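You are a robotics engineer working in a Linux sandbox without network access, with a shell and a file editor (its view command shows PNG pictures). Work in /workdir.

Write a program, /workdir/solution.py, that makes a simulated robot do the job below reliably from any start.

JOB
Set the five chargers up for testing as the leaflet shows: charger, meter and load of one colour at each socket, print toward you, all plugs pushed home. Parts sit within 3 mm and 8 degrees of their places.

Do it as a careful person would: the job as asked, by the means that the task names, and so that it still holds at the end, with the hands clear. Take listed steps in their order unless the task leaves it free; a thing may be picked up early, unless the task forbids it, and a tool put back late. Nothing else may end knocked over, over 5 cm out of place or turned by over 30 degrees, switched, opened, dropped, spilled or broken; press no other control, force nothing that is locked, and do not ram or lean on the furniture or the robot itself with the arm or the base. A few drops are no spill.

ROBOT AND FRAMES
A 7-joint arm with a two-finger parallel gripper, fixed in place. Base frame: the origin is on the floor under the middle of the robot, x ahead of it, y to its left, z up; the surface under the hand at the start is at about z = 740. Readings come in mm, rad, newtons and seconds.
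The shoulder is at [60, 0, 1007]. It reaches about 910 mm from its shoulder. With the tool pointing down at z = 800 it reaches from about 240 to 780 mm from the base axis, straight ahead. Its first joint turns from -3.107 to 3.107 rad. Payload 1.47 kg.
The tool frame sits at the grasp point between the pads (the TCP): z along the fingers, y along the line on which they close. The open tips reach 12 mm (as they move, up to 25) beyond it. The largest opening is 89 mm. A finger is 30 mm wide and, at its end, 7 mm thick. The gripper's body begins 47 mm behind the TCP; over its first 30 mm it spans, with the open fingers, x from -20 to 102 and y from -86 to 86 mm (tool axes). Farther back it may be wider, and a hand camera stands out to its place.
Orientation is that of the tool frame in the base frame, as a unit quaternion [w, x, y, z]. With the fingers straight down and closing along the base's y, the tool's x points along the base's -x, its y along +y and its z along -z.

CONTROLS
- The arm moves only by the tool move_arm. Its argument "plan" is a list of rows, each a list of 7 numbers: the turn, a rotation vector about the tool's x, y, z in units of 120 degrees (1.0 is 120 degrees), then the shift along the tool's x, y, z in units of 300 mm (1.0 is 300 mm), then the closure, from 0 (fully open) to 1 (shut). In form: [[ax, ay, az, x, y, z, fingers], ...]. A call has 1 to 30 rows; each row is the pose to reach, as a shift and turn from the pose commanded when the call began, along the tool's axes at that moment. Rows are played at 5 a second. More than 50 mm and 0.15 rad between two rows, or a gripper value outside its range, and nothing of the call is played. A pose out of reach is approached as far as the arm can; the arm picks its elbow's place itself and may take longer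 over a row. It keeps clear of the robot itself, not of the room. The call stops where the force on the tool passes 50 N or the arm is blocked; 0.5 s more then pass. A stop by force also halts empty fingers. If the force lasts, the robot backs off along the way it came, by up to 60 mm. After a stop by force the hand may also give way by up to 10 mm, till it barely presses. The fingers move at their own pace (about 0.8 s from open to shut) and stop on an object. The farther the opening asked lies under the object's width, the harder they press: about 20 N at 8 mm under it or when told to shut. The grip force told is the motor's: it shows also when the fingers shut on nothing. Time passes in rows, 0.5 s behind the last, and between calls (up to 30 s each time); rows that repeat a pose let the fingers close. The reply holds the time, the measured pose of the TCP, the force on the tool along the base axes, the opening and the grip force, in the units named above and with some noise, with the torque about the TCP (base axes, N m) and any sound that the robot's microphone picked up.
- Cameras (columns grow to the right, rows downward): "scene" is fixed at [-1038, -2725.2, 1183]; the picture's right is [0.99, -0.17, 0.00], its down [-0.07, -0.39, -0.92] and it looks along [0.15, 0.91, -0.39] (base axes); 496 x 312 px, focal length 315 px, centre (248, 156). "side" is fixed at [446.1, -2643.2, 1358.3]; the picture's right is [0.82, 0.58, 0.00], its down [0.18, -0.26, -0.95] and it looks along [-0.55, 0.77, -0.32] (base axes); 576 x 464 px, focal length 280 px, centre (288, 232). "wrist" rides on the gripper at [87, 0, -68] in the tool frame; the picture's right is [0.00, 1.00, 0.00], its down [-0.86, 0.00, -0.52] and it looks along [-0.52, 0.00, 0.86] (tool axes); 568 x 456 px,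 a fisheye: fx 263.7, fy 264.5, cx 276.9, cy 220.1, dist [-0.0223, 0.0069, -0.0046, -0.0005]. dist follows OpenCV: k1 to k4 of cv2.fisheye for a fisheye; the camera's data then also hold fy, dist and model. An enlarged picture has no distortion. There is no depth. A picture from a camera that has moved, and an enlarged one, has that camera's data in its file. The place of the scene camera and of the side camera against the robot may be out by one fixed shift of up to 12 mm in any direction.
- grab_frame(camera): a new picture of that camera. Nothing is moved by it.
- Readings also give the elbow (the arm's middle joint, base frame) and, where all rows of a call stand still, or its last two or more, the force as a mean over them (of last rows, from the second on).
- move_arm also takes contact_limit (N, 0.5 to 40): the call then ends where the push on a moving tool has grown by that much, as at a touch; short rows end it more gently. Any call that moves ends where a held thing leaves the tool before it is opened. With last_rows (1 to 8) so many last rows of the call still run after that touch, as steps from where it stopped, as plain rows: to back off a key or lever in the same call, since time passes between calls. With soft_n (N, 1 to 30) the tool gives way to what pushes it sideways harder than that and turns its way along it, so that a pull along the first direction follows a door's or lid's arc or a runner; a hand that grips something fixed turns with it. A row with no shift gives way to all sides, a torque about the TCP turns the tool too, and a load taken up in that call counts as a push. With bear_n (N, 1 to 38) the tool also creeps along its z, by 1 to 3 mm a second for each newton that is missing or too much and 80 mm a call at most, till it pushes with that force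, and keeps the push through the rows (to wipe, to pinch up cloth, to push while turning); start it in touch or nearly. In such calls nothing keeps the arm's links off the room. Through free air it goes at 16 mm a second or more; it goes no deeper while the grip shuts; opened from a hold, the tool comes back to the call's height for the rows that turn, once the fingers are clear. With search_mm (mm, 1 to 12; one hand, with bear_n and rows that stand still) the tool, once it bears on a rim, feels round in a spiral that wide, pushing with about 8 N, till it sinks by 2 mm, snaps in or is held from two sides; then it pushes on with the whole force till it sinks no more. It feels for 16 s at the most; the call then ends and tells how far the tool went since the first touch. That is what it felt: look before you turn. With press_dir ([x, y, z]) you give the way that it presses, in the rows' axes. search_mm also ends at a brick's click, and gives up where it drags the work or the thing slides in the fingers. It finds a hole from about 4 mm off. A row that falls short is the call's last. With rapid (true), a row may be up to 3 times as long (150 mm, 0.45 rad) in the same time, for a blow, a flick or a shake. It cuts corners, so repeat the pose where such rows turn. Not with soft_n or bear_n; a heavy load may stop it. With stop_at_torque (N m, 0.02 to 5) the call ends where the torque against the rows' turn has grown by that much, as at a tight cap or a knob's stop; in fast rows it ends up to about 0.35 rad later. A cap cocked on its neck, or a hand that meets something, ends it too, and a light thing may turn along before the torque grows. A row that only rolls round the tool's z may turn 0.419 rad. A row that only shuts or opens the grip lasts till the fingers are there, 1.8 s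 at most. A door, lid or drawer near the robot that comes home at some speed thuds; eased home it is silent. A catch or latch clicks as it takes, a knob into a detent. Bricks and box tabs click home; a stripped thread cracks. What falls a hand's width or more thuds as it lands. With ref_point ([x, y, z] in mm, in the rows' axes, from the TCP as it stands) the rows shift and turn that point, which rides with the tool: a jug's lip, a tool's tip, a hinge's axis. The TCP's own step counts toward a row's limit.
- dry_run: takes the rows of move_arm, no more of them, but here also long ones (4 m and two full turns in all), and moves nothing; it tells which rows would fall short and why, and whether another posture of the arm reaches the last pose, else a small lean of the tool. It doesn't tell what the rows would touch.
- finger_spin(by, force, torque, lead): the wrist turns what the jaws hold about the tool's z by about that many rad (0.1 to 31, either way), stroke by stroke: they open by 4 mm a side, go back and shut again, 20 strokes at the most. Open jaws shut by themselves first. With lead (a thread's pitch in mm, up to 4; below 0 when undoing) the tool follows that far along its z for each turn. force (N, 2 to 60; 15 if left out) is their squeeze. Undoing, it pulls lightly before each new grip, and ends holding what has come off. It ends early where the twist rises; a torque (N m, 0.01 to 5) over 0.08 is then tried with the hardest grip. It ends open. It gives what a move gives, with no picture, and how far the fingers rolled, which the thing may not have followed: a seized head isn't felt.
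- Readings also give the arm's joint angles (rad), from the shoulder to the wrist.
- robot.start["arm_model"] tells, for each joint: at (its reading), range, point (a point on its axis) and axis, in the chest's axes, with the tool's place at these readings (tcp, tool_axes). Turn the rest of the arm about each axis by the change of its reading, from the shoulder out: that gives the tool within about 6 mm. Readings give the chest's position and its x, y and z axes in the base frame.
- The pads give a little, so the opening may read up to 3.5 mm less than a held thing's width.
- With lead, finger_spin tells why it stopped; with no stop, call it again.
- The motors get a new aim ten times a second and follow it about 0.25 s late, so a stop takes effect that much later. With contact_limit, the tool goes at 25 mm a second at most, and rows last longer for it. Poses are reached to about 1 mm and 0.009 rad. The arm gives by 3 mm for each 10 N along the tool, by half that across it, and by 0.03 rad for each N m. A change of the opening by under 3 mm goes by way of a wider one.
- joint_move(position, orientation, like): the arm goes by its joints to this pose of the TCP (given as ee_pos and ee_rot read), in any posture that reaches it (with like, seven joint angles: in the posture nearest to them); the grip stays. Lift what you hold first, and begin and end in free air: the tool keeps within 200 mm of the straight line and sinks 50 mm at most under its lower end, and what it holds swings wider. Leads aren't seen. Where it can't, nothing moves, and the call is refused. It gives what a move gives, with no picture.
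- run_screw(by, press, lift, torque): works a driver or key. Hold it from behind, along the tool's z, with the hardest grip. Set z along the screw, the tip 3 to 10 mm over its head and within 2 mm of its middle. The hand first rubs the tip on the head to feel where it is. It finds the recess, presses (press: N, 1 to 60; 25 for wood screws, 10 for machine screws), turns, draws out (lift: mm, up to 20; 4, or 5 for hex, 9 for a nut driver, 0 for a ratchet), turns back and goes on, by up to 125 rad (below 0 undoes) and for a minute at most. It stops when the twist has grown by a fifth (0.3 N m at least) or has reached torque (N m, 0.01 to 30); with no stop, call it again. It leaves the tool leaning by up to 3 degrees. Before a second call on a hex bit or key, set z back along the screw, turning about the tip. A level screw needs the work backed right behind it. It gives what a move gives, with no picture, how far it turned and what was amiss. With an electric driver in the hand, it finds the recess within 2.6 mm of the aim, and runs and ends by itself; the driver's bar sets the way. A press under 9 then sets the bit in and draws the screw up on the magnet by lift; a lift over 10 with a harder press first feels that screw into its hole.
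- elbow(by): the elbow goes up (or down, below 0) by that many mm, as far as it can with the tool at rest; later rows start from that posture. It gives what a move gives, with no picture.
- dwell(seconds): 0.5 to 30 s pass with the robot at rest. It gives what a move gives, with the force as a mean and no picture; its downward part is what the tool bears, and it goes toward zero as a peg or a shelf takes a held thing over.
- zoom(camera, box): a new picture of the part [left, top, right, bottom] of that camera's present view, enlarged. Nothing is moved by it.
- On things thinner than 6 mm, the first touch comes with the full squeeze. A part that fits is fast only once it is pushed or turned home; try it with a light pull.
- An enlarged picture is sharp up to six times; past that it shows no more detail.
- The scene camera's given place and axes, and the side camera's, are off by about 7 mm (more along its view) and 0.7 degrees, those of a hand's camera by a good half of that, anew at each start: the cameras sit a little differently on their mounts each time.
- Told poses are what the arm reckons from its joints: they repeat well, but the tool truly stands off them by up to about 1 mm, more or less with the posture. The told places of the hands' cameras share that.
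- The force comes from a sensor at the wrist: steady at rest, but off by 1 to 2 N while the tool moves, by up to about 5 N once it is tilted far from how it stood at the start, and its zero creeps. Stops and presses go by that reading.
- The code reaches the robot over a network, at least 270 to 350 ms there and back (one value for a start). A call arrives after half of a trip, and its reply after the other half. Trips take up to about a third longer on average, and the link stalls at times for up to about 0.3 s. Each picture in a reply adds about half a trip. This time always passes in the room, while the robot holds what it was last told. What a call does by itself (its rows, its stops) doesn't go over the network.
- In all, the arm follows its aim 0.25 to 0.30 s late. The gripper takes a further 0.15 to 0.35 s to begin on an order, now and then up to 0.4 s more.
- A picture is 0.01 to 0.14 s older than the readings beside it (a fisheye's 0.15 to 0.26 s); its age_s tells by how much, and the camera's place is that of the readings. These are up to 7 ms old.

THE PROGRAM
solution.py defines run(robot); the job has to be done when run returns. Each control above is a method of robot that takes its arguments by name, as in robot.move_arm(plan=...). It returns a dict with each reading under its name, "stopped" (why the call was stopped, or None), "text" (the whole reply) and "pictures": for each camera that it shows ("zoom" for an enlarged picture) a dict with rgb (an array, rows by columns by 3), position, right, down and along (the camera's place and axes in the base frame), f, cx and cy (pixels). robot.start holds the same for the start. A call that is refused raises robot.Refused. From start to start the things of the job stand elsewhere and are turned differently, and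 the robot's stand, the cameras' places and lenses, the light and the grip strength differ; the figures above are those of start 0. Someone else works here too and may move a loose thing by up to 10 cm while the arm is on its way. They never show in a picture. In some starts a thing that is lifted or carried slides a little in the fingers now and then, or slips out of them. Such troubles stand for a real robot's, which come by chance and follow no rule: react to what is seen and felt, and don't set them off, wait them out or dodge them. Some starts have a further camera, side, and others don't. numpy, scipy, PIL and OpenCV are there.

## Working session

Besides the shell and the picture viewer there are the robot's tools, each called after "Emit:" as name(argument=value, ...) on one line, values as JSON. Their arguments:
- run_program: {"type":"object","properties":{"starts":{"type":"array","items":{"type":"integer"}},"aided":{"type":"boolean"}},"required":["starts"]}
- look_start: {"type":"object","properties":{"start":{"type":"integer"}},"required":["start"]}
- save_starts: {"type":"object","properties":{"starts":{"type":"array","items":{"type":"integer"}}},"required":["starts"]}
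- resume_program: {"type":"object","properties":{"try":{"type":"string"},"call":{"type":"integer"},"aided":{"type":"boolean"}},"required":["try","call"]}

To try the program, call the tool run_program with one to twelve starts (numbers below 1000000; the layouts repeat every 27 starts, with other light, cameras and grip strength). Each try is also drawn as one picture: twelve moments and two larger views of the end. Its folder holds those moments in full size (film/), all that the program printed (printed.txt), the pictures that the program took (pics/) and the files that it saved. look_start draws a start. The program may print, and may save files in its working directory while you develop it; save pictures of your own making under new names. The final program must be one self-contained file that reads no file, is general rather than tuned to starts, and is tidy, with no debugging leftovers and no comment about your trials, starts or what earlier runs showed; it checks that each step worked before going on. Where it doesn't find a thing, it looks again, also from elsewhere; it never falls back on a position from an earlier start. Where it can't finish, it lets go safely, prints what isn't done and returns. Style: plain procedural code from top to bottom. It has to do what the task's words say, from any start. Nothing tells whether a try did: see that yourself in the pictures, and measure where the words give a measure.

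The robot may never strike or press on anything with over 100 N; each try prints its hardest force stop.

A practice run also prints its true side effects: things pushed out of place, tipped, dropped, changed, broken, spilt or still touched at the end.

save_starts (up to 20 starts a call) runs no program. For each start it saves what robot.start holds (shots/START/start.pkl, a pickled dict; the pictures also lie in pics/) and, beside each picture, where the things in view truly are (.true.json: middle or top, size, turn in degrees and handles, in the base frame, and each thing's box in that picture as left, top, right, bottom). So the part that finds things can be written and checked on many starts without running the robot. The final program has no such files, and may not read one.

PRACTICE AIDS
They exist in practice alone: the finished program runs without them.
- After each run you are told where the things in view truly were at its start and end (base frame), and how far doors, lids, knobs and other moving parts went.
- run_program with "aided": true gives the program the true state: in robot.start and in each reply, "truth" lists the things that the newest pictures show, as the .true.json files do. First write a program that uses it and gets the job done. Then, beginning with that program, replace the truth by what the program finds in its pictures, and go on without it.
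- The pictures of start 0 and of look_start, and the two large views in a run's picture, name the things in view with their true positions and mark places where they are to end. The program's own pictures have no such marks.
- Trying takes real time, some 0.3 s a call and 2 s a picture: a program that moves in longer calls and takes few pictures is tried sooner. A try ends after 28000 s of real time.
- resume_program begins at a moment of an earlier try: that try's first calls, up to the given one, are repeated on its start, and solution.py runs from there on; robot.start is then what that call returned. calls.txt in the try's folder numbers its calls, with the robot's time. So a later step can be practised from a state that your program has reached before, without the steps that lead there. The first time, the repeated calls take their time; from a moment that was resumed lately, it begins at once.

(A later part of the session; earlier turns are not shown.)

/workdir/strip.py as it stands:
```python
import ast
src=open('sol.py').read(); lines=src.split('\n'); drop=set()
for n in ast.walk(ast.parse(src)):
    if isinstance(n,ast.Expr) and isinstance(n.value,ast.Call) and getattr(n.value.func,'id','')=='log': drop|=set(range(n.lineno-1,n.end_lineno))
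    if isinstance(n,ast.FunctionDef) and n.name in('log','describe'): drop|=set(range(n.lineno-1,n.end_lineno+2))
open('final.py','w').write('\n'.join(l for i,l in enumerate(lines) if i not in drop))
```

Emit:
resume_program(try="032_start121", call=525, aided=true)

```text
start 121: the program ran to its end; ended at 1101 s after 5 calls; force stops 0; side effects: test charger yellow is still touched; picture: runs/034_start121/film.png
truly, at the start (base frame, mm): white wall charger middle [454.0, 296.0, 760.0], turned -118.0 degrees; blue wall charger middle [438.0, 350.0, 782.0], turned -90.0 degrees; red wall charger middle [412.0, 140.0, 760.0], turned -5.0 degrees; green wall charger middle [278.0, 160.0, 758.0], turned 124.0 degrees; yellow wall charger middle [307.0, 367.0, 760.0], turned 170.0 degrees; white usb meter middle [353.0, 50.0, 782.0], turned -90.0 degrees; blue usb meter middle [353.0, -80.0, 782.0], turned -90.0 degrees; red usb meter middle [353.0, -145.0, 782.0], turned -90.0 degrees; green usb meter middle [353.0, 115.0, 782.0], turned -90.0 degrees; yellow usb meter middle [353.0, -15.0, 782.0], turned -90.0 degrees; white test load middle [325.0, -266.0, 772.0], turned -96.0 degrees; blue test load middle [264.0, -322.0, 764.0], turned 105.0 degrees; red test load middle [456.0, -296.0, 772.0], turned 82.0 degrees; green test load middle [374.0, -474.0, 764.0], turned 141.0 degrees; yellow test load middle [438.0, -250.0, 776.0], turned -90.0 degrees; grey test board middle [448.0, -15.0, 754.0], turned -90.0 degrees
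truly, at the end (base frame, mm): white wall charger middle [503.0, 113.0, 804.0], turned -90.0 degrees; blue wall charger middle [503.0, 49.0, 804.0], turned -90.0 degrees; red wall charger middle [503.0, -15.0, 804.0], turned -90.0 degrees; green wall charger middle [503.0, -79.0, 807.0], turned -90.0 degrees; yellow wall charger middle [501.0, -143.0, 861.0], turned -90.0 degrees; blue usb meter middle [353.0, -80.0, 782.0], turned -90.0 degrees; red usb meter middle [353.0, -145.0, 782.0], turned -90.0 degrees; yellow usb meter middle [353.0, -15.0, 782.0], turned -90.0 degrees; red test load middle [456.0, -296.0, 772.0], turned 82.0 degrees; yellow test load middle [438.0, -250.0, 776.0], turned -90.0 degrees; black test strip middle [503.0, -15.0, 769.0], turned -90.0 degrees; grey test board middle [448.0, -15.0, 754.0], turned -90.0 degrees; charger test leaflet middle [752.0, 85.0, 873.0], turned -89.0 degrees
2 t: 1099.6
ee_pos: [476.2, -143.2, 897.6]
ee_rot: [0.256, -0.002, 0.967, 0.001]
force: [-0.6, 0.6, -1.2]
moment: [-0.04, -0.17, -0.07]
width: 36.0
gripper_force: 22.7
joint angles: [1.953, 0.305, -2.269, 2.609, 1.084, 0.424, 1.915]
elbow: [76.0, 66.9, 1296.9]
chest position: [-0.0, 0.1, 1007.2]
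chest axes: [[1.0, 0.0, 0.0], [0.0, 1.0, 0.0], [0.0, 0.0, 1.0]]
at 526 {'red wall charger': ([503.0, -15.0, 804.0], -90.0, 1), 'green wall charger': ([503.0, -79.0, 807.0], -90.0, 1), 'yellow wall charger': ([501.0, -143.0, 861.0], -90.0, 6), 'black test strip': ([503.0, -15.0, 769.0], -90.0, 0)}
```

```bash
cd /workdir; cat > solution.py <<'E'
import numpy as np,re
def run(robot):
    def show(tag):
        out={}
        for cam in ('scene','wrist'):
            for t in robot.grab_frame(camera=cam).get('truth') or []:
                if any(k in t['name'] for k in ('strip','green wall','red wall','yellow wall')): out[t['name'][:9]]=(t['centre'],t.get('yaw'),t.get('tilt'))
        print(tag,out)
    l=[l for l in open('/workdir/runs/032_start121/trace.txt') if l.startswith('526 ')][0]
    v=[eval(x) for x in re.findall(r'\[[^\]]*\]',l)]
    rng=np.random.default_rng(0)
    for i in range(25):
        try:
            o=np.array(v[2])+rng.normal(size=4)*.002
            r=robot.joint_move(position=(np.array(v[1])+rng.normal(size=3)*.7).tolist(),orientation=(o/np.linalg.norm(o)).tolist(),like=(np.array(v[0])+rng.normal(size=7)*.01).tolist()); break
        except robot.Refused: pass
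    r=robot.move_arm(plan=[[0,0,0,11.8/300*k,0.001*k,20.1/300*k,1.0] for k in (.5,1,1,1)],contact_limit=5.); print(r['text'][:200].replace('\n',' '))
    show('at 527')
    robot.dwell(seconds=3); show('later')
E
```

```text
(no output)
```

Emit:
resume_program(try="032_start121", call=525, aided=true)

```text
start 121: the program ran to its end; ended at 1108 s after 9 calls; force stops 0; side effects: test charger yellow is still touched; picture: runs/035_start121/film.png
truly, at the start (base frame, mm): white wall charger middle [454.0, 296.0, 760.0], turned -118.0 degrees; blue wall charger middle [438.0, 350.0, 782.0], turned -90.0 degrees; red wall charger middle [412.0, 140.0, 760.0], turned -5.0 degrees; green wall charger middle [278.0, 160.0, 758.0], turned 124.0 degrees; yellow wall charger middle [307.0, 367.0, 760.0], turned 170.0 degrees; white usb meter middle [353.0, 50.0, 782.0], turned -90.0 degrees; blue usb meter middle [353.0, -80.0, 782.0], turned -90.0 degrees; red usb meter middle [353.0, -145.0, 782.0], turned -90.0 degrees; green usb meter middle [353.0, 115.0, 782.0], turned -90.0 degrees; yellow usb meter middle [353.0, -15.0, 782.0], turned -90.0 degrees; white test load middle [325.0, -266.0, 772.0], turned -96.0 degrees; blue test load middle [264.0, -322.0, 764.0], turned 105.0 degrees; red test load middle [456.0, -296.0, 772.0], turned 82.0 degrees; green test load middle [374.0, -474.0, 764.0], turned 141.0 degrees; yellow test load middle [438.0, -250.0, 776.0], turned -90.0 degrees; grey test board middle [448.0, -15.0, 754.0], turned -90.0 degrees
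truly, at the end (base frame, mm): white wall charger middle [503.0, 113.0, 804.0], turned -90.0 degrees; blue wall charger middle [503.0, 49.0, 804.0], turned -90.0 degrees; red wall charger middle [503.0, -15.0, 804.0], turned -90.0 degrees; green wall charger middle [503.0, -79.0, 807.0], turned -90.0 degrees; yellow wall charger middle [502.0, -143.0, 840.0], turned -90.0 degrees; blue usb meter middle [353.0, -80.0, 782.0], turned -90.0 degrees; red usb meter middle [353.0, -145.0, 782.0], turned -90.0 degrees; yellow usb meter middle [353.0, -15.0, 782.0], turned -90.0 degrees; red test load middle [456.0, -296.0, 772.0], turned 82.0 degrees; yellow test load middle [438.0, -250.0, 776.0], turned -90.0 degrees; black test strip middle [503.0, -15.0, 769.0], turned -90.0 degrees; grey test board middle [448.0, -15.0, 754.0], turned -90.0 degrees; charger test leaflet middle [752.0, 85.0, 873.0], turned -89.0 degrees; brown goods board middle [698.0, -360.0, 565.0], turned -90.0 degrees
t: 1101.8 ee_pos: [475.1, -143.3, 873.7] ee_rot: [0.256, -0.001, 0.967, 0.001] force: [-0.5, 0.7, -0.7] mean force: [-0.64, 0.35, -0.94] moment: [-0.04, -0.11, -0.07] width: 36.0 gripper_force: 22.5 j
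at 527 {'red wall ': ([503.0, -15.0, 804.0], -90.0, 1), 'green wal': ([503.0, -79.0, 807.0], -90.0, 1), 'yellow wa': ([502.0, -143.0, 840.0], -90.0, 2), 'black tes': ([503.0, -15.0, 769.0], -90.0, 0)}
later {'red wall ': ([503.0, -15.0, 804.0], -90.0, 1), 'green wal': ([503.0, -79.0, 807.0], -90.0, 1), 'yellow wa': ([502.0, -143.0, 840.0], -90.0, 2), 'black tes': ([503.0, -15.0, 769.0], -90.0, 0)}
```

```bash
cd /workdir && ls runs/035_start121/pics | head; awk '$1>=539 && $1<=640 || /^#/' runs/032_start121/trace.txt | sed -n '/^539 /,$p' | grep -v " zoom \| dwell " | python3 -c "
import sys,re
for l in list(sys.stdin)[:62]:
    l=l.rstrip().replace('move_arm','mv').replace('joint_move','JM').replace(\"'\",'').replace(', ',',').replace('.0,',',').replace('.0]',']').replace('contact_limit','cl')
    l=re.sub(r'stopped in row (\d+): the force on the tool changed by as much as was aske',r'STOP\1',l)
    l=re.sub(r'\] \[(-?[01][.,]?\d*,?){4}\] ','] ',l)
    print(l[:150])
"
```

```text
590_scene.json
590_scene.png
591_wrist.json
591_wrist.png
593_scene.json
593_scene.png
594_wrist.json
594_wrist.png
#   in hand 0.86 [ 0.18 -0.31  0.2 ] [ 0.3 -0.   0. ]
540 1128.8 mv {cl: 5,rows: 3,to: [4.2,0.1,14.3,1]} [478.7,-144.2,867.2]  [-0.8,0.6,0] 36.0 STOP3
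# PRINT Setback: a move was stopped: STOP3d; the commanded pose now lies on the rows line,as far along as the tool got.
541 1130.5 mv {rows: 4,to: [-9.9,0.1,-28.3,1]} [478.9,-143.9,897.1]  [-1.4,0.5,-1.1] 36.0
542 1131.9 JM {like: [-0.35,-0.26,-0.02,2.48,0.2,0.61,2.63]} [479,-144.3,947.1] [-0.365,-0.26,-0.005,2.48,0.209,0.616,2.625] [-0.6,0.4,-0.9] 36.0
543 1133.1 JM {like: [-0.41,-0.18,0.05,2.55,0.28,0.47,2.55]} [477.7,-143.8,901.5] [-0.347,-0.178,-0.009,2.55,0.255,0.463,2.578] 36.0
544 1135.3 mv {cl: 5,rows: 4,to: [7.3,0.2,21.6,1]} [477.8,-143.3,878.8]  [-0.8,0.3,-0.9] 36.0
#   in hand 0.85 [ 0.18 -0.2   0.11] [ 0.1 -0.   0. ]
546 1138.2 mv {cl: 5,rows: 4,to: [4.7,-0.3,14.4,1]} [478.7,-144.2,867.2]  [-2.2,0.5,0.3] 36.0 STOP4
# PRINT Setback: a move was stopped: STOP4d; the commanded pose now lies on the rows line,as far along as the tool got.
547 1140.1 mv {rows: 5,to: [-10,0.1,-28.3,1]} [478.8,-143.9,897.2]  [-0.8,0.4,-0.8] 36.0
548 1141.5 JM {like: [-0.22,-0.27,-0.15,2.49,0.14,0.61,2.67]} [478.4,-144.5,947.9] [-0.243,-0.267,-0.126,2.485,0.154,0.607,2.66] [-1,0.5,-1] 36.0
549 1142.8 JM {like: [-0.41,-0.18,0.06,2.55,0.28,0.47,2.55]} [478.4,-143.8,902] [-0.408,-0.178,0.052,2.548,0.281,0.466,2.557] [-0.5,0.6,-0.5] 36.0
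550 1145.1 mv {cl: 5,rows: 4,to: [8,0.2,21.9,1]} [477.2,-143.8,878.5]  [-1.1,0.4,-1.2] 36.0
#   in hand 0.85 [ 0.17  0.04 -0.02] [-0. -0.  0.]
552 1148.0 mv {cl: 5,rows: 3,to: [4.1,0.1,14.3,1]} [478.5,-144,867.1]  [-1.9,0.6,0.3] 36.0 STOP3
# PRINT Setback: a move was stopped: STOP3d; the commanded pose now lies on the rows line,as far along as the tool got.
553 1149.9 mv {rows: 5,to: [-9.8,0,-28.4,1]} [479.1,-143.6,897.3]  [-1,0.3,-0.9] 36.0
554 1151.2 JM {like: [-0.32,-0.26,-0.05,2.48,0.19,0.62,2.63]} [479.3,-143.5,947.6] [-0.34,-0.258,-0.026,2.475,0.194,0.623,2.627] [-1.5,0.8,-0.6] 36.0
555 1152.5 JM {like: [-0.41,-0.18,0.06,2.55,0.28,0.47,2.55]} [477.6,-143.4,901.8] [-0.412,-0.18,0.058,2.55,0.284,0.466,2.555] 36.0
556 1154.7 mv {cl: 5,rows: 4,to: [7.3,-0.2,22,1]} [478.1,-144.2,878.3]  [-0.8,0.4,-0.4] 36.0
#   in hand 0.86 [ 0.17 -0.12  0.12] [ 0.2 -0.   0. ]
558 1157.0 mv {cl: 5,rows: 3,to: [4.7,0.6,13.9,1]} [479.2,-143.2,867]  [-2.1,0.6,0.4] 36.0 STOP3
# PRINT Setback: a move was stopped: STOP3d; the commanded pose now lies on the rows line,as far along as the tool got.
559 1158.6 mv {rows: 4,to: [-9.6,0.1,-28.4,1]} [479.1,-143,896.9]  [-0.6,0.4,-0.8] 36.0
560 1160.0 JM {like: [-0.37,-0.26,0,2.48,0.2,0.62,2.63]} [479.2,-142.9,946.8] [-0.429,-0.257,0.061,2.473,0.227,0.628,2.613] [-1,0.4,-0.6] 36.0
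561 1162.3 JM {like: [0.26,0.53,-0.92,1.61,0.44,1.23,2.86]} [573.2,-254.9,948.3] [0.269,0.525,-0.922,1.613,0.435,1.223,2.868] 36.0
562 1163.5 JM {like: [0.29,0.69,-0.92,1.73,0.63,1.04,2.75]} [572.9,-255.3,848.9] [0.283,0.682,-0.915,1.735,0.621,1.038,2.747] 36.0
563 1165.8 mv {cl: 3,rows: 10,to: [0.2,-0.3,108.5,1]} [572.5,-255.3,822.3]  [-1.5,-0.2,-0.6] 36.0 STOP3
564 1167.9 mv {rows: 4,to: [0,0,0,0.48]} [572.5,-255.3,822.3]  [-1.2,-0.2,-1] 46.4
565 1171.6 mv {cl: 5,rows: 6,to: [0,-0,-60,0.48]} [572.7,-255.6,882.6]  [-1.4,0.2,-0.9] 46.4
566 1173.8 mv {rows: 4,to: [0,0,0,0]} [572.6,-255.6,882.4]  [-1.3,-0.1,-0.8] 88.8
567 1176.7 JM {like: [-0.05,0.31,0.01,1.88,-0.93,1.05,1.36]} [612.6,-162.1,944.3] [-0.038,0.304,0,1.876,-0.932,1.047,1.363] 88.8
569 None grab_frame {camera: wrist} None None  None None
570 1180.9 JM {like: [-0.21,-0.07,0.03,2.37,-1.12,0.74,2.44]} [515.5,-185.5,944.1] [-0.08,-0.075,-0.099,2.367,-1.127,0.75,2.452] [-0.5,-0.2,-0.9] 88.8
572 None grab_frame {camera: wrist} None None  None None
573 1185.1 JM {like: [-0.48,0.41,-0.02,1.51,-0.12,1.19,1.4]} [571.8,-307.9,964.8] [-0.476,0.417,-0.024,1.504,-0.124,1.199,1.401] 88.8
575 None grab_frame {camera: wrist} None None  None None
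576 1189.9 JM {like: [0.38,0.6,-0.95,1.85,0.67,0.83,2.71]} [594.4,-255,871.7] [0.374,0.599,-0.944,1.845,0.663,0.824,2.717] 88.8
579 1194.4 JM {like: [-0.54,0.71,-0.06,1.31,0.24,1.16,1.33]} [617.2,-319.6,871.1] [-0.532,0.707,-0.075,1.314,0.264,1.164,1.311] 88.8
582 1200.4 JM {like: [-0.36,0.33,-0.02,2.07,-0.28,0.36,-1.29]} [611.2,-223.8,866.3] [-0.36,0.328,-0.017,2.07,-0.283,0.367,-1.281] [-0.8,0.4,-0.5] 88.8
# found yellow charger 0.89 3 ([134,-260,15],z,[0.82,-0.54,-0.18],print,[0.15,-0.1,0.98])
# 1202 yellow charger -> flat cost 2.3 36.0 50.0 [10,0]
585 1218.2 mv {rows: 4,to: [0,0,0,0.44]} [611.5,-223.5,866.2]  [-0.6,0.1,-0.7] 50.0
586 1221.0 JM {like: [-0.48,0.97,0.05,0.8,-0.01,1.55,0.13]} [648.7,-284.5,882.3] [-0.476,0.972,0.04,0.792,-0.005,1.555,0.133] [-1.2,0.3,-1.4] 50.0
587 1222.2 JM {like: [-0.49,0.98,0.06,0.92,-0.02,1.42,0.13]} [647.9,-284.4,833.3] [-0.478,0.983,0.037,0.915,-0.005,1.422,0.127] 50.0
#   second look 0.99 114 0.4 0.6 ink 1.0
590 1226.0 mv {cl: 5,rows: 4,to: [0.9,-0.7,15,0.44]} [647,-282.3,817.6]  [-0.7,0,-1] 50.0
591 1229.0 mv {cl: 5,rows: 6,to: [-0.5,0.8,45,0.44]} [639,-278.2,773.2]  [-1.1,0.1,-1.3] 50.0
592 1231.1 mv {rows: 4,to: [0,0,0,1]} [639.5,-277.8,773.3]  [-0.5,0,-0.9] 36.0
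#   gripped 36.0 23 [-0.5  0.  -0.9]
593 1233.4 mv {cl: 12,rows: 4,to: [-4.8,-0.1,-24.5,1]} [639,-277.9,798.2]  [-1,-0.1,-1.6] 36.0
594 1235.2 mv {rows: 5,to: [-6.8,-0.1,-34.3,1]} [639.5,-277.7,833]  [-1.3,-0.2,-1.6] 36.0
595 1236.6 JM {like: [-0.47,0.91,0.03,0.89,0.01,1.53,0.13]} [640.1,-277.8,883.6] [-0.471,0.916,0.03,0.887,0.005,1.531,0.136] 36.0
596 1239.4 JM {like: [-0.53,0.42,0.06,1.72,-0.03,1,1.63]} [567.9,-263.8,888.4] [-0.51,0.417,0.037,1.719,-0.023,1.009,1.628] 36.0
597 1240.6 JM {like: [-0.52,0.48,0.05,1.77,-0.03,0.88,1.63]} [568.8,-264.1,838.4] [-0.503,0.487,0.028,1.766,-0.021,0.892,1.627] 36.0
598 1242.8 mv {cl: 5,rows: 4,to: [-0,0.8,23.2,1]} [567.2,-263.6,815]  [-0.9,-0.1,-1.3] 36.0
#   in hand 0.93 [0.01 0.51 0.17] [ 0.5 -0.  -0. ]
600 1245.9 mv {cl: 5,rows: 5,to: [-0.3,-0.6,32.6,1]} [568.5,-263.4,782.8]  [-1.1,0.1,-1.1] 36.0
601 1247.3 mv {cl: 5,rows: 3,to: [0.5,0.3,0.4,1]} [567.8,-263.8,782.7]  [-1.1,0.1,-1.4] 36.0
602 1249.0 mv {cl: 3,rows: 5,to: [0.1,-0,6,1]} [567.9,-263.7,777.8]  [-1.1,-0.1,-0.6] 36.0 STOP4
603 1251.0 mv {rows: 4,to: [0,0,0,0.44]} [567.9,-263.7,777.9]  [-1,-0.2,-0.5] 50.4
```

```bash
cd /workdir && ls && wc -l src/*.py && cat summ.sh ctx.sh build.sh && ls runs | tail -20
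```

```text
__pycache__
base.py
build.sh
ctx.sh
dev.py
ds.py
exp_head.py
final.py
jm.pkl
lay.py
mont.py
pics
runs
sheet.py
shots
sol.py
solution.py
src
start0
strip.py
stub.py
stub_old.py
summ.sh
t1.py
t10.py
t11.py
t12.py
t13.py
t14.py
t15.py
t16.py
t17.py
t18.py
t19.py
t2.py
t20.py
t21.py
t22.py
t23.py
t24.py
t25.py
t26.py
t27.py
t28.py
t29.py
t3.py
t30.py
t31.py
t4.py
t5.py
t6.py
t7.py
t8.py
t9.py
tr.py
truth_list.py
v
  144 src/a_geom.py
  125 src/b_models.py
  289 src/c_arm.py
  192 src/d_cam.py
  239 src/e_see.py
  194 src/f_find.py
  199 src/g_plan.py
  297 src/h_act.py
  136 src/z_main.py
 1815 total
#!/bin/bash
# summary of a batch
for d in /workdir/runs/$1_*; do echo "== $(basename $d) $(tail -1 $d/printed.txt | cut -c1-60) pops $(grep -c 'heard.*pop' $d/trace.txt) thuds $(grep -c 'heard.*thud' $d/trace.txt) moves $(grep -c '^[0-9]* .* -> ' $d/log.txt) searches $(grep -c searched $d/log.txt) refused $(grep -c '^refused' $d/log.txt)"; grep "PRINT\|ABORT\|Error\|stalled\|^nothing\|fastened" $d/log.txt | cut -c1-130; done
#!/bin/bash
# ctx.sh RUN PATTERN BEFORE AFTER [WIDTH]
grep -B$3 -A$4 -m${6:-1} "$2" /workdir/runs/$1/trace.txt | grep -v " zoom \| dwell \|grab_frame" | python3 -c "
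import sys,re
for l in sys.stdin:
    l=l.rstrip().replace('move_arm','mv').replace('joint_move','JM').replace(\"'\",'').replace(', ',',').replace('.0,',',').replace('.0]',']').replace('.0)',')').replace('contact_limit','cl')
    l=re.sub(r'stopped in row (\d+): the force on the tool changed by as much as was aske',r'STOP\1',l)
    l=re.sub(r'\] \[(-?[01][.,]?\d*,?){4}\] ','] ',l)
    print(l[:${5:-170}])
"
#!/bin/bash
cd /workdir; cat src/*.py > sol.py
python3 strip.py
030_start21
031_start90
031_start91
031_start92
031_start94
031_start95
031_start97
031_start98
031_start99
032_start104
032_start106
032_start107
032_start118
032_start121
032_start82
032_start83
032_start86
033_start121
034_start121
035_start121
```

```bash
cd /workdir && cat src/a_geom.py src/b_models.py src/c_arm.py
```

```text
import functools
import itertools
from types import SimpleNamespace

import cv2
import numpy as np
from scipy import ndimage
from scipy.optimize import least_squares, linear_sum_assignment
from scipy.spatial.transform import Rotation

# ---------------------------------------------------------------- poses and boxes

X, Y, Z = np.eye(3)
SIGNS = np.array(list(itertools.product((-1.0, 1.0), repeat=3)))


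class Trouble(Exception):
    """A step did not work; the text tells what was seen or felt."""


def log(*words):
    print(*words)


def dot(a, b):
    return (a * b).sum(-1)


def unit(v):
    return v / (np.linalg.norm(v, axis=-1, keepdims=True) + 1e-12)


def spin(axis, angle):
    """Rotation matrices about unit axes by angles in rad."""
    K, angle = np.cross(np.eye(3), axis[..., None, :]), np.asarray(angle)[..., None, None]
    return np.eye(3) + np.sin(angle) * K + (1 - np.cos(angle)) * (K @ K)


def turn(axis, degrees):
    return spin(axis, np.radians(degrees))


def pose(position=(0, 0, 0), rotation=np.eye(3)):
    position, rotation = np.asarray(position, float), np.asarray(rotation, float)
    T = np.zeros(np.broadcast_shapes(position.shape[:-1], rotation.shape[:-2]) + (4, 4))
    T[..., :3, :3], T[..., :3, 3], T[..., 3, 3] = rotation, position, 1
    return T


def inverse(T):
    R = np.swapaxes(T[..., :3, :3], -1, -2)
    return pose(-(R @ T[..., :3, 3:])[..., 0], R)


def apply(T, points):
    return np.asarray(points, float) @ np.swapaxes(T[..., :3, :3], -1, -2) + (
        T[:3, 3] if T.ndim == 2 else T[..., None, :3, 3])


def shifted(T, by):
    return pose(by) @ T


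def raised(T, height):
    return shifted(T, np.multiply.outer(height, Z))


def nudge(step):
    """The pose made of a shift (mm) and a rotation vector (rad)."""
    step = np.asarray(step, float)
    return pose(step[..., :3], Rotation.from_rotvec(step[..., 3:]).as_matrix())


def rotation_vector(R):
    return Rotation.from_matrix(R).as_rotvec()


def apart(A, B):
    """Distance (mm) and angle (degrees) between two poses."""
    angle = np.linalg.norm(rotation_vector(A[:3, :3].T @ B[:3, :3]))
    return np.linalg.norm(A[:3, 3] - B[:3, 3]), np.degrees(angle)


def boxes(*spans):
    """A set of boxes, as (poses, half sizes), from spans (x0, x1, y0, y1, z0, z1)."""
    spans = np.array(spans, float).reshape(-1, 3, 2)
    return pose(spans.mean(2)), np.abs(spans[..., 1] - spans[..., 0]) / 2


def placed(T, shape):
    return T @ shape[0], shape[1]


def joined(*shapes):
    return np.concatenate([s[0] for s in shapes]), np.concatenate([s[1] for s in shapes])


def corners(shape):
    return (np.einsum('bij,bkj->bki', shape[0][:, :3, :3], SIGNS * shape[1][:, None])
            + shape[0][:, None, :3, 3]).reshape(-1, 3)


def point_gaps(points, shape):
    """Distance from each point to each box."""
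    local = np.einsum('...bi,bij->...bj', points[..., None, :] - shape[0][:, :3, 3], shape[0][:, :3, :3])
    return np.linalg.norm(np.maximum(np.abs(local) - shape[1], 0), axis=-1)


def clearance(poses, shape, room, enough=30.0):
    """The least gap (below 0: overlap) between the room and the shape at each pose, by separating axes."""
    poses = poses.reshape(-1, 4, 4)
    gaps = np.full(len(poses), float(enough))
    for offset, a in zip(*shape):
        mine = poses @ offset
        n, m = np.nonzero(point_gaps(mine[:, :3, 3], room) < np.linalg.norm(a) + enough)
        if not len(n):
            continue
        back = np.swapaxes(mine[n, :3, :3], 1, 2)
        R, b = back @ room[0][m, :3, :3], room[1][m]
        t = (back @ (room[0][m, :3, 3] - mine[n, :3, 3])[..., None])[..., 0]
        Q = np.abs(R)
        gap = np.maximum((np.abs(t) - a - (Q @ b[..., None])[..., 0]).max(1),
                         (np.abs((t[:, None] @ R)[:, 0]) - b - a @ Q).max(1))
        for i, j in itertools.product(range(3), repeat=2):
            i1, i2, j1, j2 = (i + 1) % 3, (i + 2) % 3, (j + 1) % 3, (j + 2) % 3
            length = np.sqrt(np.maximum(1 - Q[:, i, j] ** 2, 1e-9))
            along = (np.abs(t[:, i2] * R[:, i1, j] - t[:, i1] * R[:, i2, j]) - a[i1] * Q[:, i2, j]
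                     - a[i2] * Q[:, i1, j] - b[:, j1] * Q[:, i, j2] - b[:, j2] * Q[:, i, j1]) / length
            gap = np.maximum(gap, np.where(length > 0.03, along, -np.inf))
        np.minimum.at(gaps, n, gap)
    return gaps


def hidden(eye, points, shape, slack=0.6):
    """Which points have one of the boxes between them and the eye."""
    if not len(shape[0]):
        return np.zeros(len(points), bool)
    R, centre = shape[0][:, :3, :3], shape[0][:, :3, 3]
    start = np.einsum('bi,bij->bj', eye - centre, R)
    way = np.einsum('ni,bij->nbj', points - eye, R) + 1e-9
    low, high = (-shape[1] - start) / way, (shape[1] - start) / way
    enter, leave = np.minimum(low, high).max(2), np.minimum(np.maximum(low, high).min(2), 1)
    return ((leave - np.maximum(enter, 0)) * np.linalg.norm(points - eye, axis=1)[:, None] > slack).any(1)


# ---------------------------------------------------------------- the equipment
# Fixture frame: origin on the table under the middle socket, x away from the robot, y to the left.
# Part frame: origin where the plug leaves the body, z away from the plug, x across, the print toward -y.

COLOURS = ('red', 'green', 'blue', 'yellow', 'white')
STRIP_TOP = 50.0
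RING_RADIUS = 20.0
SOCKETS = 64.0 * np.array([2, 1, 0, -1, -2])
HOLDERS = {'charger': [(-150, 235), (-150, 365), (-65, 235), (-65, 365), (15, 300)],
           'meter': [(-150, y) for y in (130, 65, 0, -65, -130)],
           'load': [(-150, -235), (-150, -360), (-65, -235), (-65, -360), (15, -300)]}
HOLDER_SIZE = {'charger': (17, 25, 29), 'meter': (13, 19, 22), 'load': (13, 19, 22)}
BOARD_TOP = 8.0
BOARD = boxes((-215, 105, -400, 400, 0, BOARD_TOP))
STRIP = boxes((-32, 32, -168, 168, 8, STRIP_TOP), (-42, 42, -180, 180, 8, 13))
BLOCKS = boxes(*[(x - a, x + a, y - b, y + b, BOARD_TOP, top)
                 for kind, (a, b, top) in HOLDER_SIZE.items() for x, y in HOLDERS[kind]])
TABLE = boxes((-1500, 1500, -1500, 1500, -100, 0))
WALLS = boxes((-1500, 1500, 700, 900, 0, 2000), (540, 740, -1500, 1500, 0, 2000))
MAST = boxes((-130, -80, 130, 180, 700, 1480), (-150, -10, 100, 270, 1450, 1620))
LEAFLET_ROOM = 12.0
FACING = turn(Z, -90)
MAINS_PUSHES = (4.0, 18.0, 27.0, 32.0, 38.0)
USB_PUSHES = (3.0, 4.5, 6.0, 8.0, 12.0, 18.0)
PAINT, METAL, SCREEN = range(3)


def line(start, end, normal_a, normal_b, radius=0.0, side=0.0):
    """Samples along an edge: point, direction, the normals of its two faces, its rounding, its side."""
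    start, end = np.array(start, float), np.array(end, float)
    count = max(1, round(np.linalg.norm(end - start) / 2.5))
    return [[*(start + (end - start) * (i + 0.5) / count), *unit(end - start), *normal_a, *normal_b, radius, side]
            for i in range(count)]


def box_lines(span, radius=0.0):
    limits, lines = np.reshape(span, (3, 2)) + [radius, -radius], []
    for axis, a, b in itertools.product(range(3), (0, 1), (0, 1)):
        i, j = (axis + 1) % 3, (axis + 2) % 3
        ends = np.zeros((2, 3))
        ends[:, axis], ends[:, i], ends[:, j] = limits[axis], limits[i, a], limits[j, b]
        lines += line(*ends, (2 * a - 1) * np.eye(3)[i], (2 * b - 1) * np.eye(3)[j], radius)
    return lines


def outline(points, normal):
    return sum((line(a, b, normal, normal) for a, b in zip(points, [*points[1:], points[0]])), [])


def port_lines(height):
    return outline([(-6.4, -2.8, height), (6.4, -2.8, height), (6.4, 2.8, height), (-6.4, 2.8, height)], Z)


def box_patches(span, finish, without=()):
    """Samples over a box's faces: point, normal times area, finish."""
    limits, patches = np.reshape(span, (3, 2)), []
    for axis, end in itertools.product(range(3), (0, 1)):
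        if (axis, end) in without:
            continue
        counts = np.maximum(2, np.rint((limits[:, 1] - limits[:, 0]) / 6)).astype(int)
        ticks = [low + (high - low) * (np.arange(n) + 0.5) / n for (low, high), n in zip(limits, counts)]
        ticks[axis], cell = [limits[axis, end]], (limits[:, 1] - limits[:, 0]) / counts
        area = (2 * end - 1) * np.eye(3)[axis] * np.prod(cell) / cell[axis]
        patches += [[*point, *area, finish] for point in itertools.product(*ticks)]
    return patches


def charger_model():
    body = (-18, 18, -12, 12, 0, 46)
    pins = sum((line((x, 0, -16.5), (x, 0, 0), -Z, -Z, 2.0, side) for x in (-9.5, 9.5) for side in (-1, 1)), [])
    return SimpleNamespace(height=46.0, plug=19.0, pushes=MAINS_PUSHES, label=(-12, 12, 6, 30),
                           body=boxes(body), solid=boxes(body, (-11.5, 11.5, -2.8, 2.8, -19, 0)), opaque=boxes(body),
                           lines=np.array(box_lines(body, 0.5) + port_lines(46) + pins),
                           patches=np.array(box_patches(body, PAINT)))


def meter_model():
    body, plug = (-12, 12, -7, 7, 0, 50), (-6, 6, -2.25, 2.25, -10, 0)
    screen = outline([(-9.5, -7, 3.8), (9.5, -7, 3.8), (9.5, -7, 35.9), (-9.5, -7, 35.9)], -Y)
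    patches = np.array(box_patches(body, PAINT))
    patches[(patches[:, 4] < 0) & (patches[:, 2] < 37), 6] = SCREEN
    return SimpleNamespace(height=50.0, plug=10.0, pushes=USB_PUSHES, label=(-8, 8, 5, 34),
                           body=boxes(body), solid=boxes(body, plug), opaque=boxes(body, plug), patches=patches,
                           lines=np.array(box_lines(body, 0.5) + port_lines(50) + screen + box_lines(plug)))


def load_model():
    collar, sink, plug = (-15, 15, -7, 7, 0, 14), (-14, 14, -6.5, 6.5, 14, 38), (-6, 6, -2.25, 2.25, -10, 0)
    fins = [(x - 0.75, x + 0.75, -6.5, 6.5, 14, 38) for x in np.linspace(-13.25, 13.25, 7)]
    core = (-13.25, 13.25, -2, 2, 14, 38)
    lines = np.array(sum((box_lines(fin) for fin in fins), []))
    lines = lines[(lines[:, 2] > 14.1) & ((np.abs(lines[:, 1]) > 2.2) | (np.abs(lines[:, 0]) > 13.9))]
    lines = lines[(np.abs(lines[:, 0]) > 13.9) | (lines[:, 2] > 37.9) | (np.abs(lines[:, 2] % 7.2 - 4) < 1.2)]
    spine = [line((x - 1, y, 38), (x + 1, y, 38), Z, Z)[0] for x in np.linspace(-11.04, 11.04, 6) for y in (-2, 2)]
    return SimpleNamespace(height=38.0, plug=10.0, pushes=USB_PUSHES, label=(-12, 12, 4, 8),
                           body=boxes(collar, sink), solid=boxes(collar, sink, plug),
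                           opaque=boxes(collar, core, plug, *fins),
                           lines=np.array([*box_lines(collar, 0.8), *lines, *spine, *box_lines(plug)]),
                           patches=np.array(box_patches(collar, PAINT, [(2, 1)]) + box_patches(sink, METAL, [(2, 0)])))


KINDS = {'charger': charger_model(), 'meter': meter_model(), 'load': load_model()}


def name(part):
    return f'{part.colour} {part.kind}'


def loose_shapes(w, without=None):
    """The boxes of all parts whose places are known, but for the one in the hand."""
    return [placed(part.pose, KINDS[part.kind].solid) for part in w.parts.values()
            if part.pose is not None and part is not without and part is not w.held]


def obstacles(w, without=None):
    if w.fixture is None:
        return joined(placed(pose([0, 0, w.table + 100]), TABLE), MAST)
    fixed = placed(w.fixture, joined(TABLE, BOARD, STRIP, BLOCKS, WALLS, w.leaflet))
    return joined(fixed, MAST, *loose_shapes(w, without))


def leaflet_shape(foot, half_width):
    """The leaning leaflet as a slab, from the pose of the middle of its lower edge."""
    return placed(foot @ pose(rotation=turn(Y, 26)), boxes((0, 100, -half_width, half_width, -60, 315)))

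# ---------------------------------------------------------------- the arm

FULL_OPENING = 88.8
TIGHTEST_ELBOW = 2.85
STRAIGHT_WRIST = 0.25
JOINT_STIFFNESS = np.array([1.5, 1.5, 1.0, 1.0, 1.0, 0.8, 0.8]) * 1e6
CLUTTER_HEIGHT = 62.0
ELBOW_ROOM = 25.0
TOOL_DOWN = np.diag([-1.0, 1.0, -1.0])
EYE = np.array([87.0, 0.0, -68.0])
GAZE = unit(np.array([-0.5173, 0.0, 0.8558]))
MOUNT = pose(EYE, np.column_stack([Y, np.cross(GAZE, Y), GAZE]))
PALM = boxes((-25, 25, -51, 51, -85, -46), (-36, 36, -51, 51, -150, -85), (-57, -33, -18, 18, -120, -77),
             (-42, 42, -52, 42, -290, -150))
CAMERA = boxes((74, 110, -17, 17, -102, -64), (30, 80, -8, 8, -130, -88))


def fingertip(opening):
    """How far the tips reach beyond the TCP; the fingers swing on an arc."""
    return -34.5 + np.sqrt(59.6 ** 2 - (opening / 2 - 7.0) ** 2)


def fingers(opening):
    tip, side = fingertip(opening), opening / 2
    spans = [(16, 0, 7, -39, 0), (9, 7, 14, -48, -8), (14, 3, 19, -62, -38), (8, 14, 30, -72, -44),
             (8, 28, 45, -95, -58)]
    return boxes(*[(-x, x, s * (side + y0), s * (side + y1), tip + z0, tip + z1)
                   for x, y0, y1, z0, z1 in spans for s in (-1, 1)])


def hand(opening):
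    return joined(fingers(opening), PALM, CAMERA)


def forward(w, q):
    """Tool poses, joint points and joint axes at joint angles q (n by 7)."""
    T, points, axes = pose(np.tile(w.chest, (len(q), 1))), [], []
    for point, axis, angle in zip(w.arm['point'], unit(w.arm['axis']), (q - w.arm['at']).T):
        points.append(T[:, :3, :3] @ point + T[:, :3, 3])
        axes.append(T[:, :3, :3] @ axis)
        R = spin(axis, angle)
        T = T @ pose(point - R @ point, R)
    return T @ pose(w.arm['tcp'], w.arm['tool_axes'].T), np.stack(points, 1), np.stack(axes, 1)


def angle_about(axis, a, b):
    return np.arctan2(dot(axis, np.cross(a, b)), dot(a, b) - dot(a, axis) * dot(b, axis))


def angles_giving(axis, a, b, value):
    """The two turns of a about the axis after which its product with b has the value (nan if none)."""
    fixed = dot(a, axis) * dot(b, axis)
    cosine = (value - fixed) / (np.hypot(dot(a, b) - fixed, dot(axis, np.cross(a, b))) + 1e-12)
    spread = np.arccos(np.where(np.abs(cosine) <= 1, cosine, np.nan))
    return angle_about(axis, a, b) + np.stack([spread, -spread])


def postures(w, tool):
    """All joint angles that reach a tool pose, in closed form for a sweep of the last joint."""
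    p, k, (low, high) = w.arm['point'], unit(w.arm['axis']), w.arm['range'].T
    whole = shifted(tool, -w.chest) @ inverse(pose(w.arm['tcp'], w.arm['tool_axes'].T))
    q7 = np.linspace(low[6], high[6], 160) - w.arm['at'][6]
    undo = spin(k[6], -q7)
    R6, reach = whole[:3, :3] @ undo, apply(whole, undo @ (p[5] - p[6]) + p[6]) - p[0]
    fore, upper = p[5] - p[3], p[0] - p[3]
    q4 = angles_giving(k[3], fore, upper, (fore @ fore + upper @ upper - dot(reach, reach)) / 2)[1]
    R4, out = spin(k[3], q4), unit(reach)
    folded = unit(R4 @ fore - upper)
    R3 = spin(unit(np.cross(folded, out)), np.arccos(np.clip(dot(folded, out), -1, 1)))
    R3 = spin(out, angles_giving(out, R3 @ R4 @ k[4], R6 @ k[5], k[4] @ k[5])) @ R3
    q2 = angles_giving(k[1], k[2], k[0], R3 @ k[2] @ k[0])
    q1 = angle_about(k[0], spin(k[1], q2) @ k[2], R3 @ k[2])
    q3 = angle_about(k[2], k[1], spin(k[1], -q2) @ spin(k[0], -q1) @ R3 @ k[1])
    rest = np.swapaxes(R3 @ R4, -1, -2) @ R6
    q5 = angle_about(k[4], k[5], rest @ k[5])
    q6 = angle_about(k[5], k[4], spin(k[4], -q5) @ rest @ k[4])
    q = np.stack(np.broadcast_arrays(q1, q2, q3, q4, q5, q6, q7), -1).reshape(-1, 7) + w.arm['at']
    q = (q + np.pi) % (2 * np.pi) - np.pi
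    return q[((q > low + 0.08) & (q < high - 0.08)).all(1) & (q[:, 3] < TIGHTEST_ELBOW)]


def best_posture(w, tools, room):
    """Joint angles for the first of some tool poses, from which the others follow by small changes; or None."""
    tools = tools.reshape(-1, 4, 4)
    q = postures(w, tools[0])
    if not len(q):
        return None
    points = forward(w, q)[1]
    swivel = angle_about(unit(points[:, 5] - w.shoulder), Z, points[:, 3] - w.shoulder)
    margin = np.minimum(q - w.arm['range'][:, 0], w.arm['range'][:, 1] - q)
    cost = (swivel ** 2 + 8 * (np.maximum(0.45 - margin, 0) ** 2).sum(1) + 0.08 * np.abs(q[:, [2, 4]]).sum(1)
            + 0.04 * np.abs(q - w.joints).sum(1) + 0.8 * (q[:, 5] < STRAIGHT_WRIST))
    order = np.argsort(cost)
    q = q[order[np.abs(swivel[order]) < 1.4][:60]]
    q = first = q[link_gaps(w, q, room) > 0] if len(q) else q
    for tool in tools[1:]:
        others = postures(w, tool)
        if not len(others) or not len(q):
            return None
        change = np.abs(q[:, None] - others).max(2)
        q = others[change.argmin(1)]
        good = (change.min(1) < 0.7) & (link_gaps(w, q, room) > 0)
        q, first = q[good], first[good]
    return first[0] if len(first) else None


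def link_gaps(w, q, room):
    """The room to spare (mm) between the arm and its surroundings, the hand and itself, at joint angles q."""
    T, points, axes = forward(w, q)
    elbow, wrist = points[:, 3], points[:, 5]
    bend = wrist - 343 * axes[:, 4]
    share = np.linspace(0, 1, 6)[:, None, None]
    upper = np.swapaxes(w.shoulder + share * (elbow - w.shoulder), 0, 1)
    fore = np.swapaxes(bend + share * (wrist - bend), 0, 1)
    base = np.broadcast_to(w.shoulder - np.outer([80, 160, 240], Z), (len(q), 3, 3))
    off_room = point_gaps(np.concatenate([upper[:, 3:], fore], 1), room).min((1, 2)) - 68
    body = apply(inverse(T), np.concatenate([base, upper, fore[:, :4]], 1))
    off_hand = point_gaps(body, hand(FULL_OPENING)).min((1, 2)) - 58
    unfolded = np.linalg.norm(wrist[:, None] - np.concatenate([base, upper[:, :2]], 1), axis=2).min(1) - 135
    return np.min([off_room, off_hand, unfolded], 0)


def pushing_way(w):
    """The direction in which the springy arm has to be sent so that it presses straight down."""
    tool, points, axes = forward(w, w.joints[None])
    levers = np.cross(axes[0], tool[0, :3, 3] - points[0])
    return -unit((levers.T / JOINT_STIFFNESS) @ levers[:, 2] + 0.2 * Z)


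def note(w, reply):
    """Keep the readings of a reply, count the plugs that snapped in, and note the socket at which any popped out."""
    a, b, c, d = reply['ee_rot']
    w.tool = pose(reply['ee_pos'], Rotation.from_quat([b, c, d, a]).as_matrix())
    w.joints, w.force = np.array(reply['joint angles']), np.array(reply['force'])
    w.opening, w.squeeze, w.reply = reply['width'], reply['gripper_force'], reply
    sounds = reply['text'].partition('heard')[2].partition('\n')[0]
    w.snaps += sounds.count('snap')
    if 'pop' in sounds and w.sockets:
        across = apply(inverse(w.fixture), w.tool[:3, 3])[1]
        w.popped[min(w.sockets, key=lambda colour: abs(w.sockets[colour] - across))] += sounds.count('pop')
    return reply


def play(w, path, **options):
    """Lead the tool through some poses. Returns why it was stopped, or None."""
    rows = [[*map(float, rotation_vector(step[:3, :3]) / np.radians(120)), *map(float, step[:3, 3] / 300), w.closure]
            for step in inverse(w.tool) @ path]
    return note(w, w.robot.move_arm(plan=rows, **options))['stopped']


def straight(start, target, pace=15.0, rest=2):
    """The poses along a straight line, a pace (mm) apart, with the last one repeated."""
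    step = inverse(start) @ target
    step = np.r_[step[:3, 3], rotation_vector(step[:3, :3])]
    count = int(np.clip(np.ceil(max(np.linalg.norm(step[:3]) / pace, np.linalg.norm(step[3:]) / 0.1)), 1, 30 - rest))
    return start @ nudge(np.outer(np.minimum(np.arange(1, count + rest + 1) / count, 1), step))


def check_hold(w, stopped):
    if w.held and (w.opening < w.width - 4 or 'left the tool' in (stopped or '')):
        raise Trouble(f'the {name(w.held)} slipped out of the fingers')


def move(w, target, pace=15.0, rest=2, **options):
    """Move the tool along a straight line. Returns why it was stopped, or None."""
    stopped = play(w, straight(w.tool, target, pace, rest), **options)
    check_hold(w, stopped)
    return stopped


def reach(w, target, within):
    """Move the tool to a pose in free air, stopping at any touch, and correct what it falls short by."""
    for _ in range(3):
        stopped = move(w, target, contact_limit=5.0)
        distance, angle = apart(w.tool, target)
        if stopped:
            raise Trouble(f'a move was stopped: {stopped}')
        if distance < within and angle < within:
            return
    if distance > within + 2 or angle > within + 2:
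        raise Trouble(f'the arm fell short by {distance:.0f} mm and {angle:.0f} degrees')


def set_opening(w, opening):
    w.closure = float(np.clip(1 - opening / FULL_OPENING, 0, 1))
    move(w, w.tool, rest=3)


def backed(tool, distance):
    return tool @ pose([0, 0, -distance])


def carried_shape(w):
    shape = hand(max(w.opening, 0))
    return joined(shape, placed(w.grip, KINDS[w.held.kind].solid)) if w.held else shape


def gaps_at(w, q, room):
    return clearance(forward(w, q.reshape(-1, 7))[0], carried_shape(w), room)


def swing_is_clear(w, start, end, room, margin):
    """Whether a swing of the joints keeps the hand off the room, and near the straight line as the arm demands."""
    q = start + np.linspace(0, 1, int(np.abs(end - start).max() / 0.03) + 3)[:, None] * (end - start)
    path = forward(w, q)[0][:, :3, 3]
    bulge = np.linalg.norm(np.cross(path - path[0], unit(path[-1] - path[0])), axis=1).max()
    if bulge > 170 or path[:, 2].min() < min(path[0, 2], path[-1, 2]) - 40 or gaps_at(w, q, room).min() <= margin:
        return False
    spare = link_gaps(w, q, obstacles(w))
    return spare.min() > min(3, spare[0], spare[-1]) - 3


def swing(w, q):
    """Go by the joints to a posture; where the arm refuses that, lead the tool along the same path by rows."""
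    count = int(np.abs(q - w.joints).sum() / 0.05) + 1
    path = forward(w, w.joints + np.linspace(0, 1, count + 1)[1:, None] * (q - w.joints))[0]
    b, c, d, a = Rotation.from_matrix(path[-1, :3, :3]).as_quat()
    try:
        stopped = note(w, w.robot.joint_move(position=path[-1, :3, 3].tolist(), like=q.tolist(),
                                             orientation=[float(v) for v in (a, b, c, d)]))['stopped']
    except w.robot.Refused:
        log('refused', w.joints.round(2), q.round(2))
        for piece in np.array_split(path, count // 7 + 1):
            stopped = play(w, np.concatenate([straight(w.tool, piece[0], 45.0, 0), piece[1:]]))
            if stopped or max(apart(w.tool, piece[-1])) > 20:
                stopped = stopped or 'the arm fell short'
                break
        log('led', w.joints.round(2), apart(w.tool, path[-1]))
    check_hold(w, stopped)
    if stopped:
        raise Trouble(f'a move was stopped: {stopped}')


def open_air(w):
    """The room, with a layer over the table for the things that may be lying there unseen."""
    return joined(obstacles(w), placed(pose([0, 0, w.table + CLUTTER_HEIGHT]), TABLE))


def drawn_in(w, q):
    """The posture with the hand high over the robot, on the side where it is at q."""
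    wrist = forward(w, q[None])[1][0, 5] - w.shoulder
    return np.array([np.arctan2(wrist[1], wrist[0]), -0.3, 0.0, 1.85, 0.0, 1.55, q[6]])


def ways_up(w, q):
    """The postures in the open air to which the arm can rise from q: straight up, or drawn in over the robot."""
    tool, high, ups = forward(w, q[None])[0][0], drawn_in(w, q), [q]
    for height in (50.0, 100.0, 160.0):
        others = postures(w, raised(tool, height))
        ups += [others[np.abs(others - q).max(1).argmin()]] if len(others) else []
    margin = min(10, gaps_at(w, q, obstacles(w))[0] - 2)

    def reached(up):
        return (gaps_at(w, up, open_air(w))[0] > ELBOW_ROOM + 1
                and (up is q or swing_is_clear(w, q, up, obstacles(w), margin)))

    ups = list(filter(reached, ups + [q + 0.4 * (high - q), high]))
    return ups or list(itertools.islice(filter(reached, q + 0.6 * w.dice.random((80, 7)) * (high - q)), 3))


def detours(w, ups, downs):
    """Ways from one set of postures to another, as lists of stops: first straight ones, low before high, then bent."""
    pairs = sorted(itertools.product(range(len(ups)), range(len(downs))), key=lambda pair: (max(pair), sum(pair)))
    for (a, b), pieces in itertools.product(pairs, (1, 2, 4)):
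        yield [ups[a], *np.linspace(ups[a], downs[b], pieces + 1)[1:-1], downs[b]]
    for a, b in itertools.islice(itertools.cycle(pairs[::-1]), 60):
        vias = [end + w.dice.random(7) * (drawn_in(w, end) - end) for end in (ups[a], downs[b])]
        yield [ups[a], vias[0], (vias[0] + vias[1]) / 2, vias[1], downs[b]]


def route(w, q):
    """The lowest clear way to a posture, as a list of postures to swing to; or None."""
    room, ups = open_air(w), ways_up(w, w.joints)
    if not ups:
        raise Trouble('the hand is hemmed in')
    for stops in detours(w, ups, ways_up(w, q)):
        if all(swing_is_clear(w, p, r, room, ELBOW_ROOM) for p, r in zip(stops, stops[1:])):
            return stops[stops[0] is w.joints:] + [q] * (stops[-1] is not q)
    return None


def travel(w, q):
    """Bring the arm to a posture through the open air. Tells whether there was a way."""
    stops = None if q is None else route(w, q)
    for stop in stops or []:
        if np.abs(stop - w.joints).max() > 0.003:
            swing(w, stop)
    return stops is not None
```

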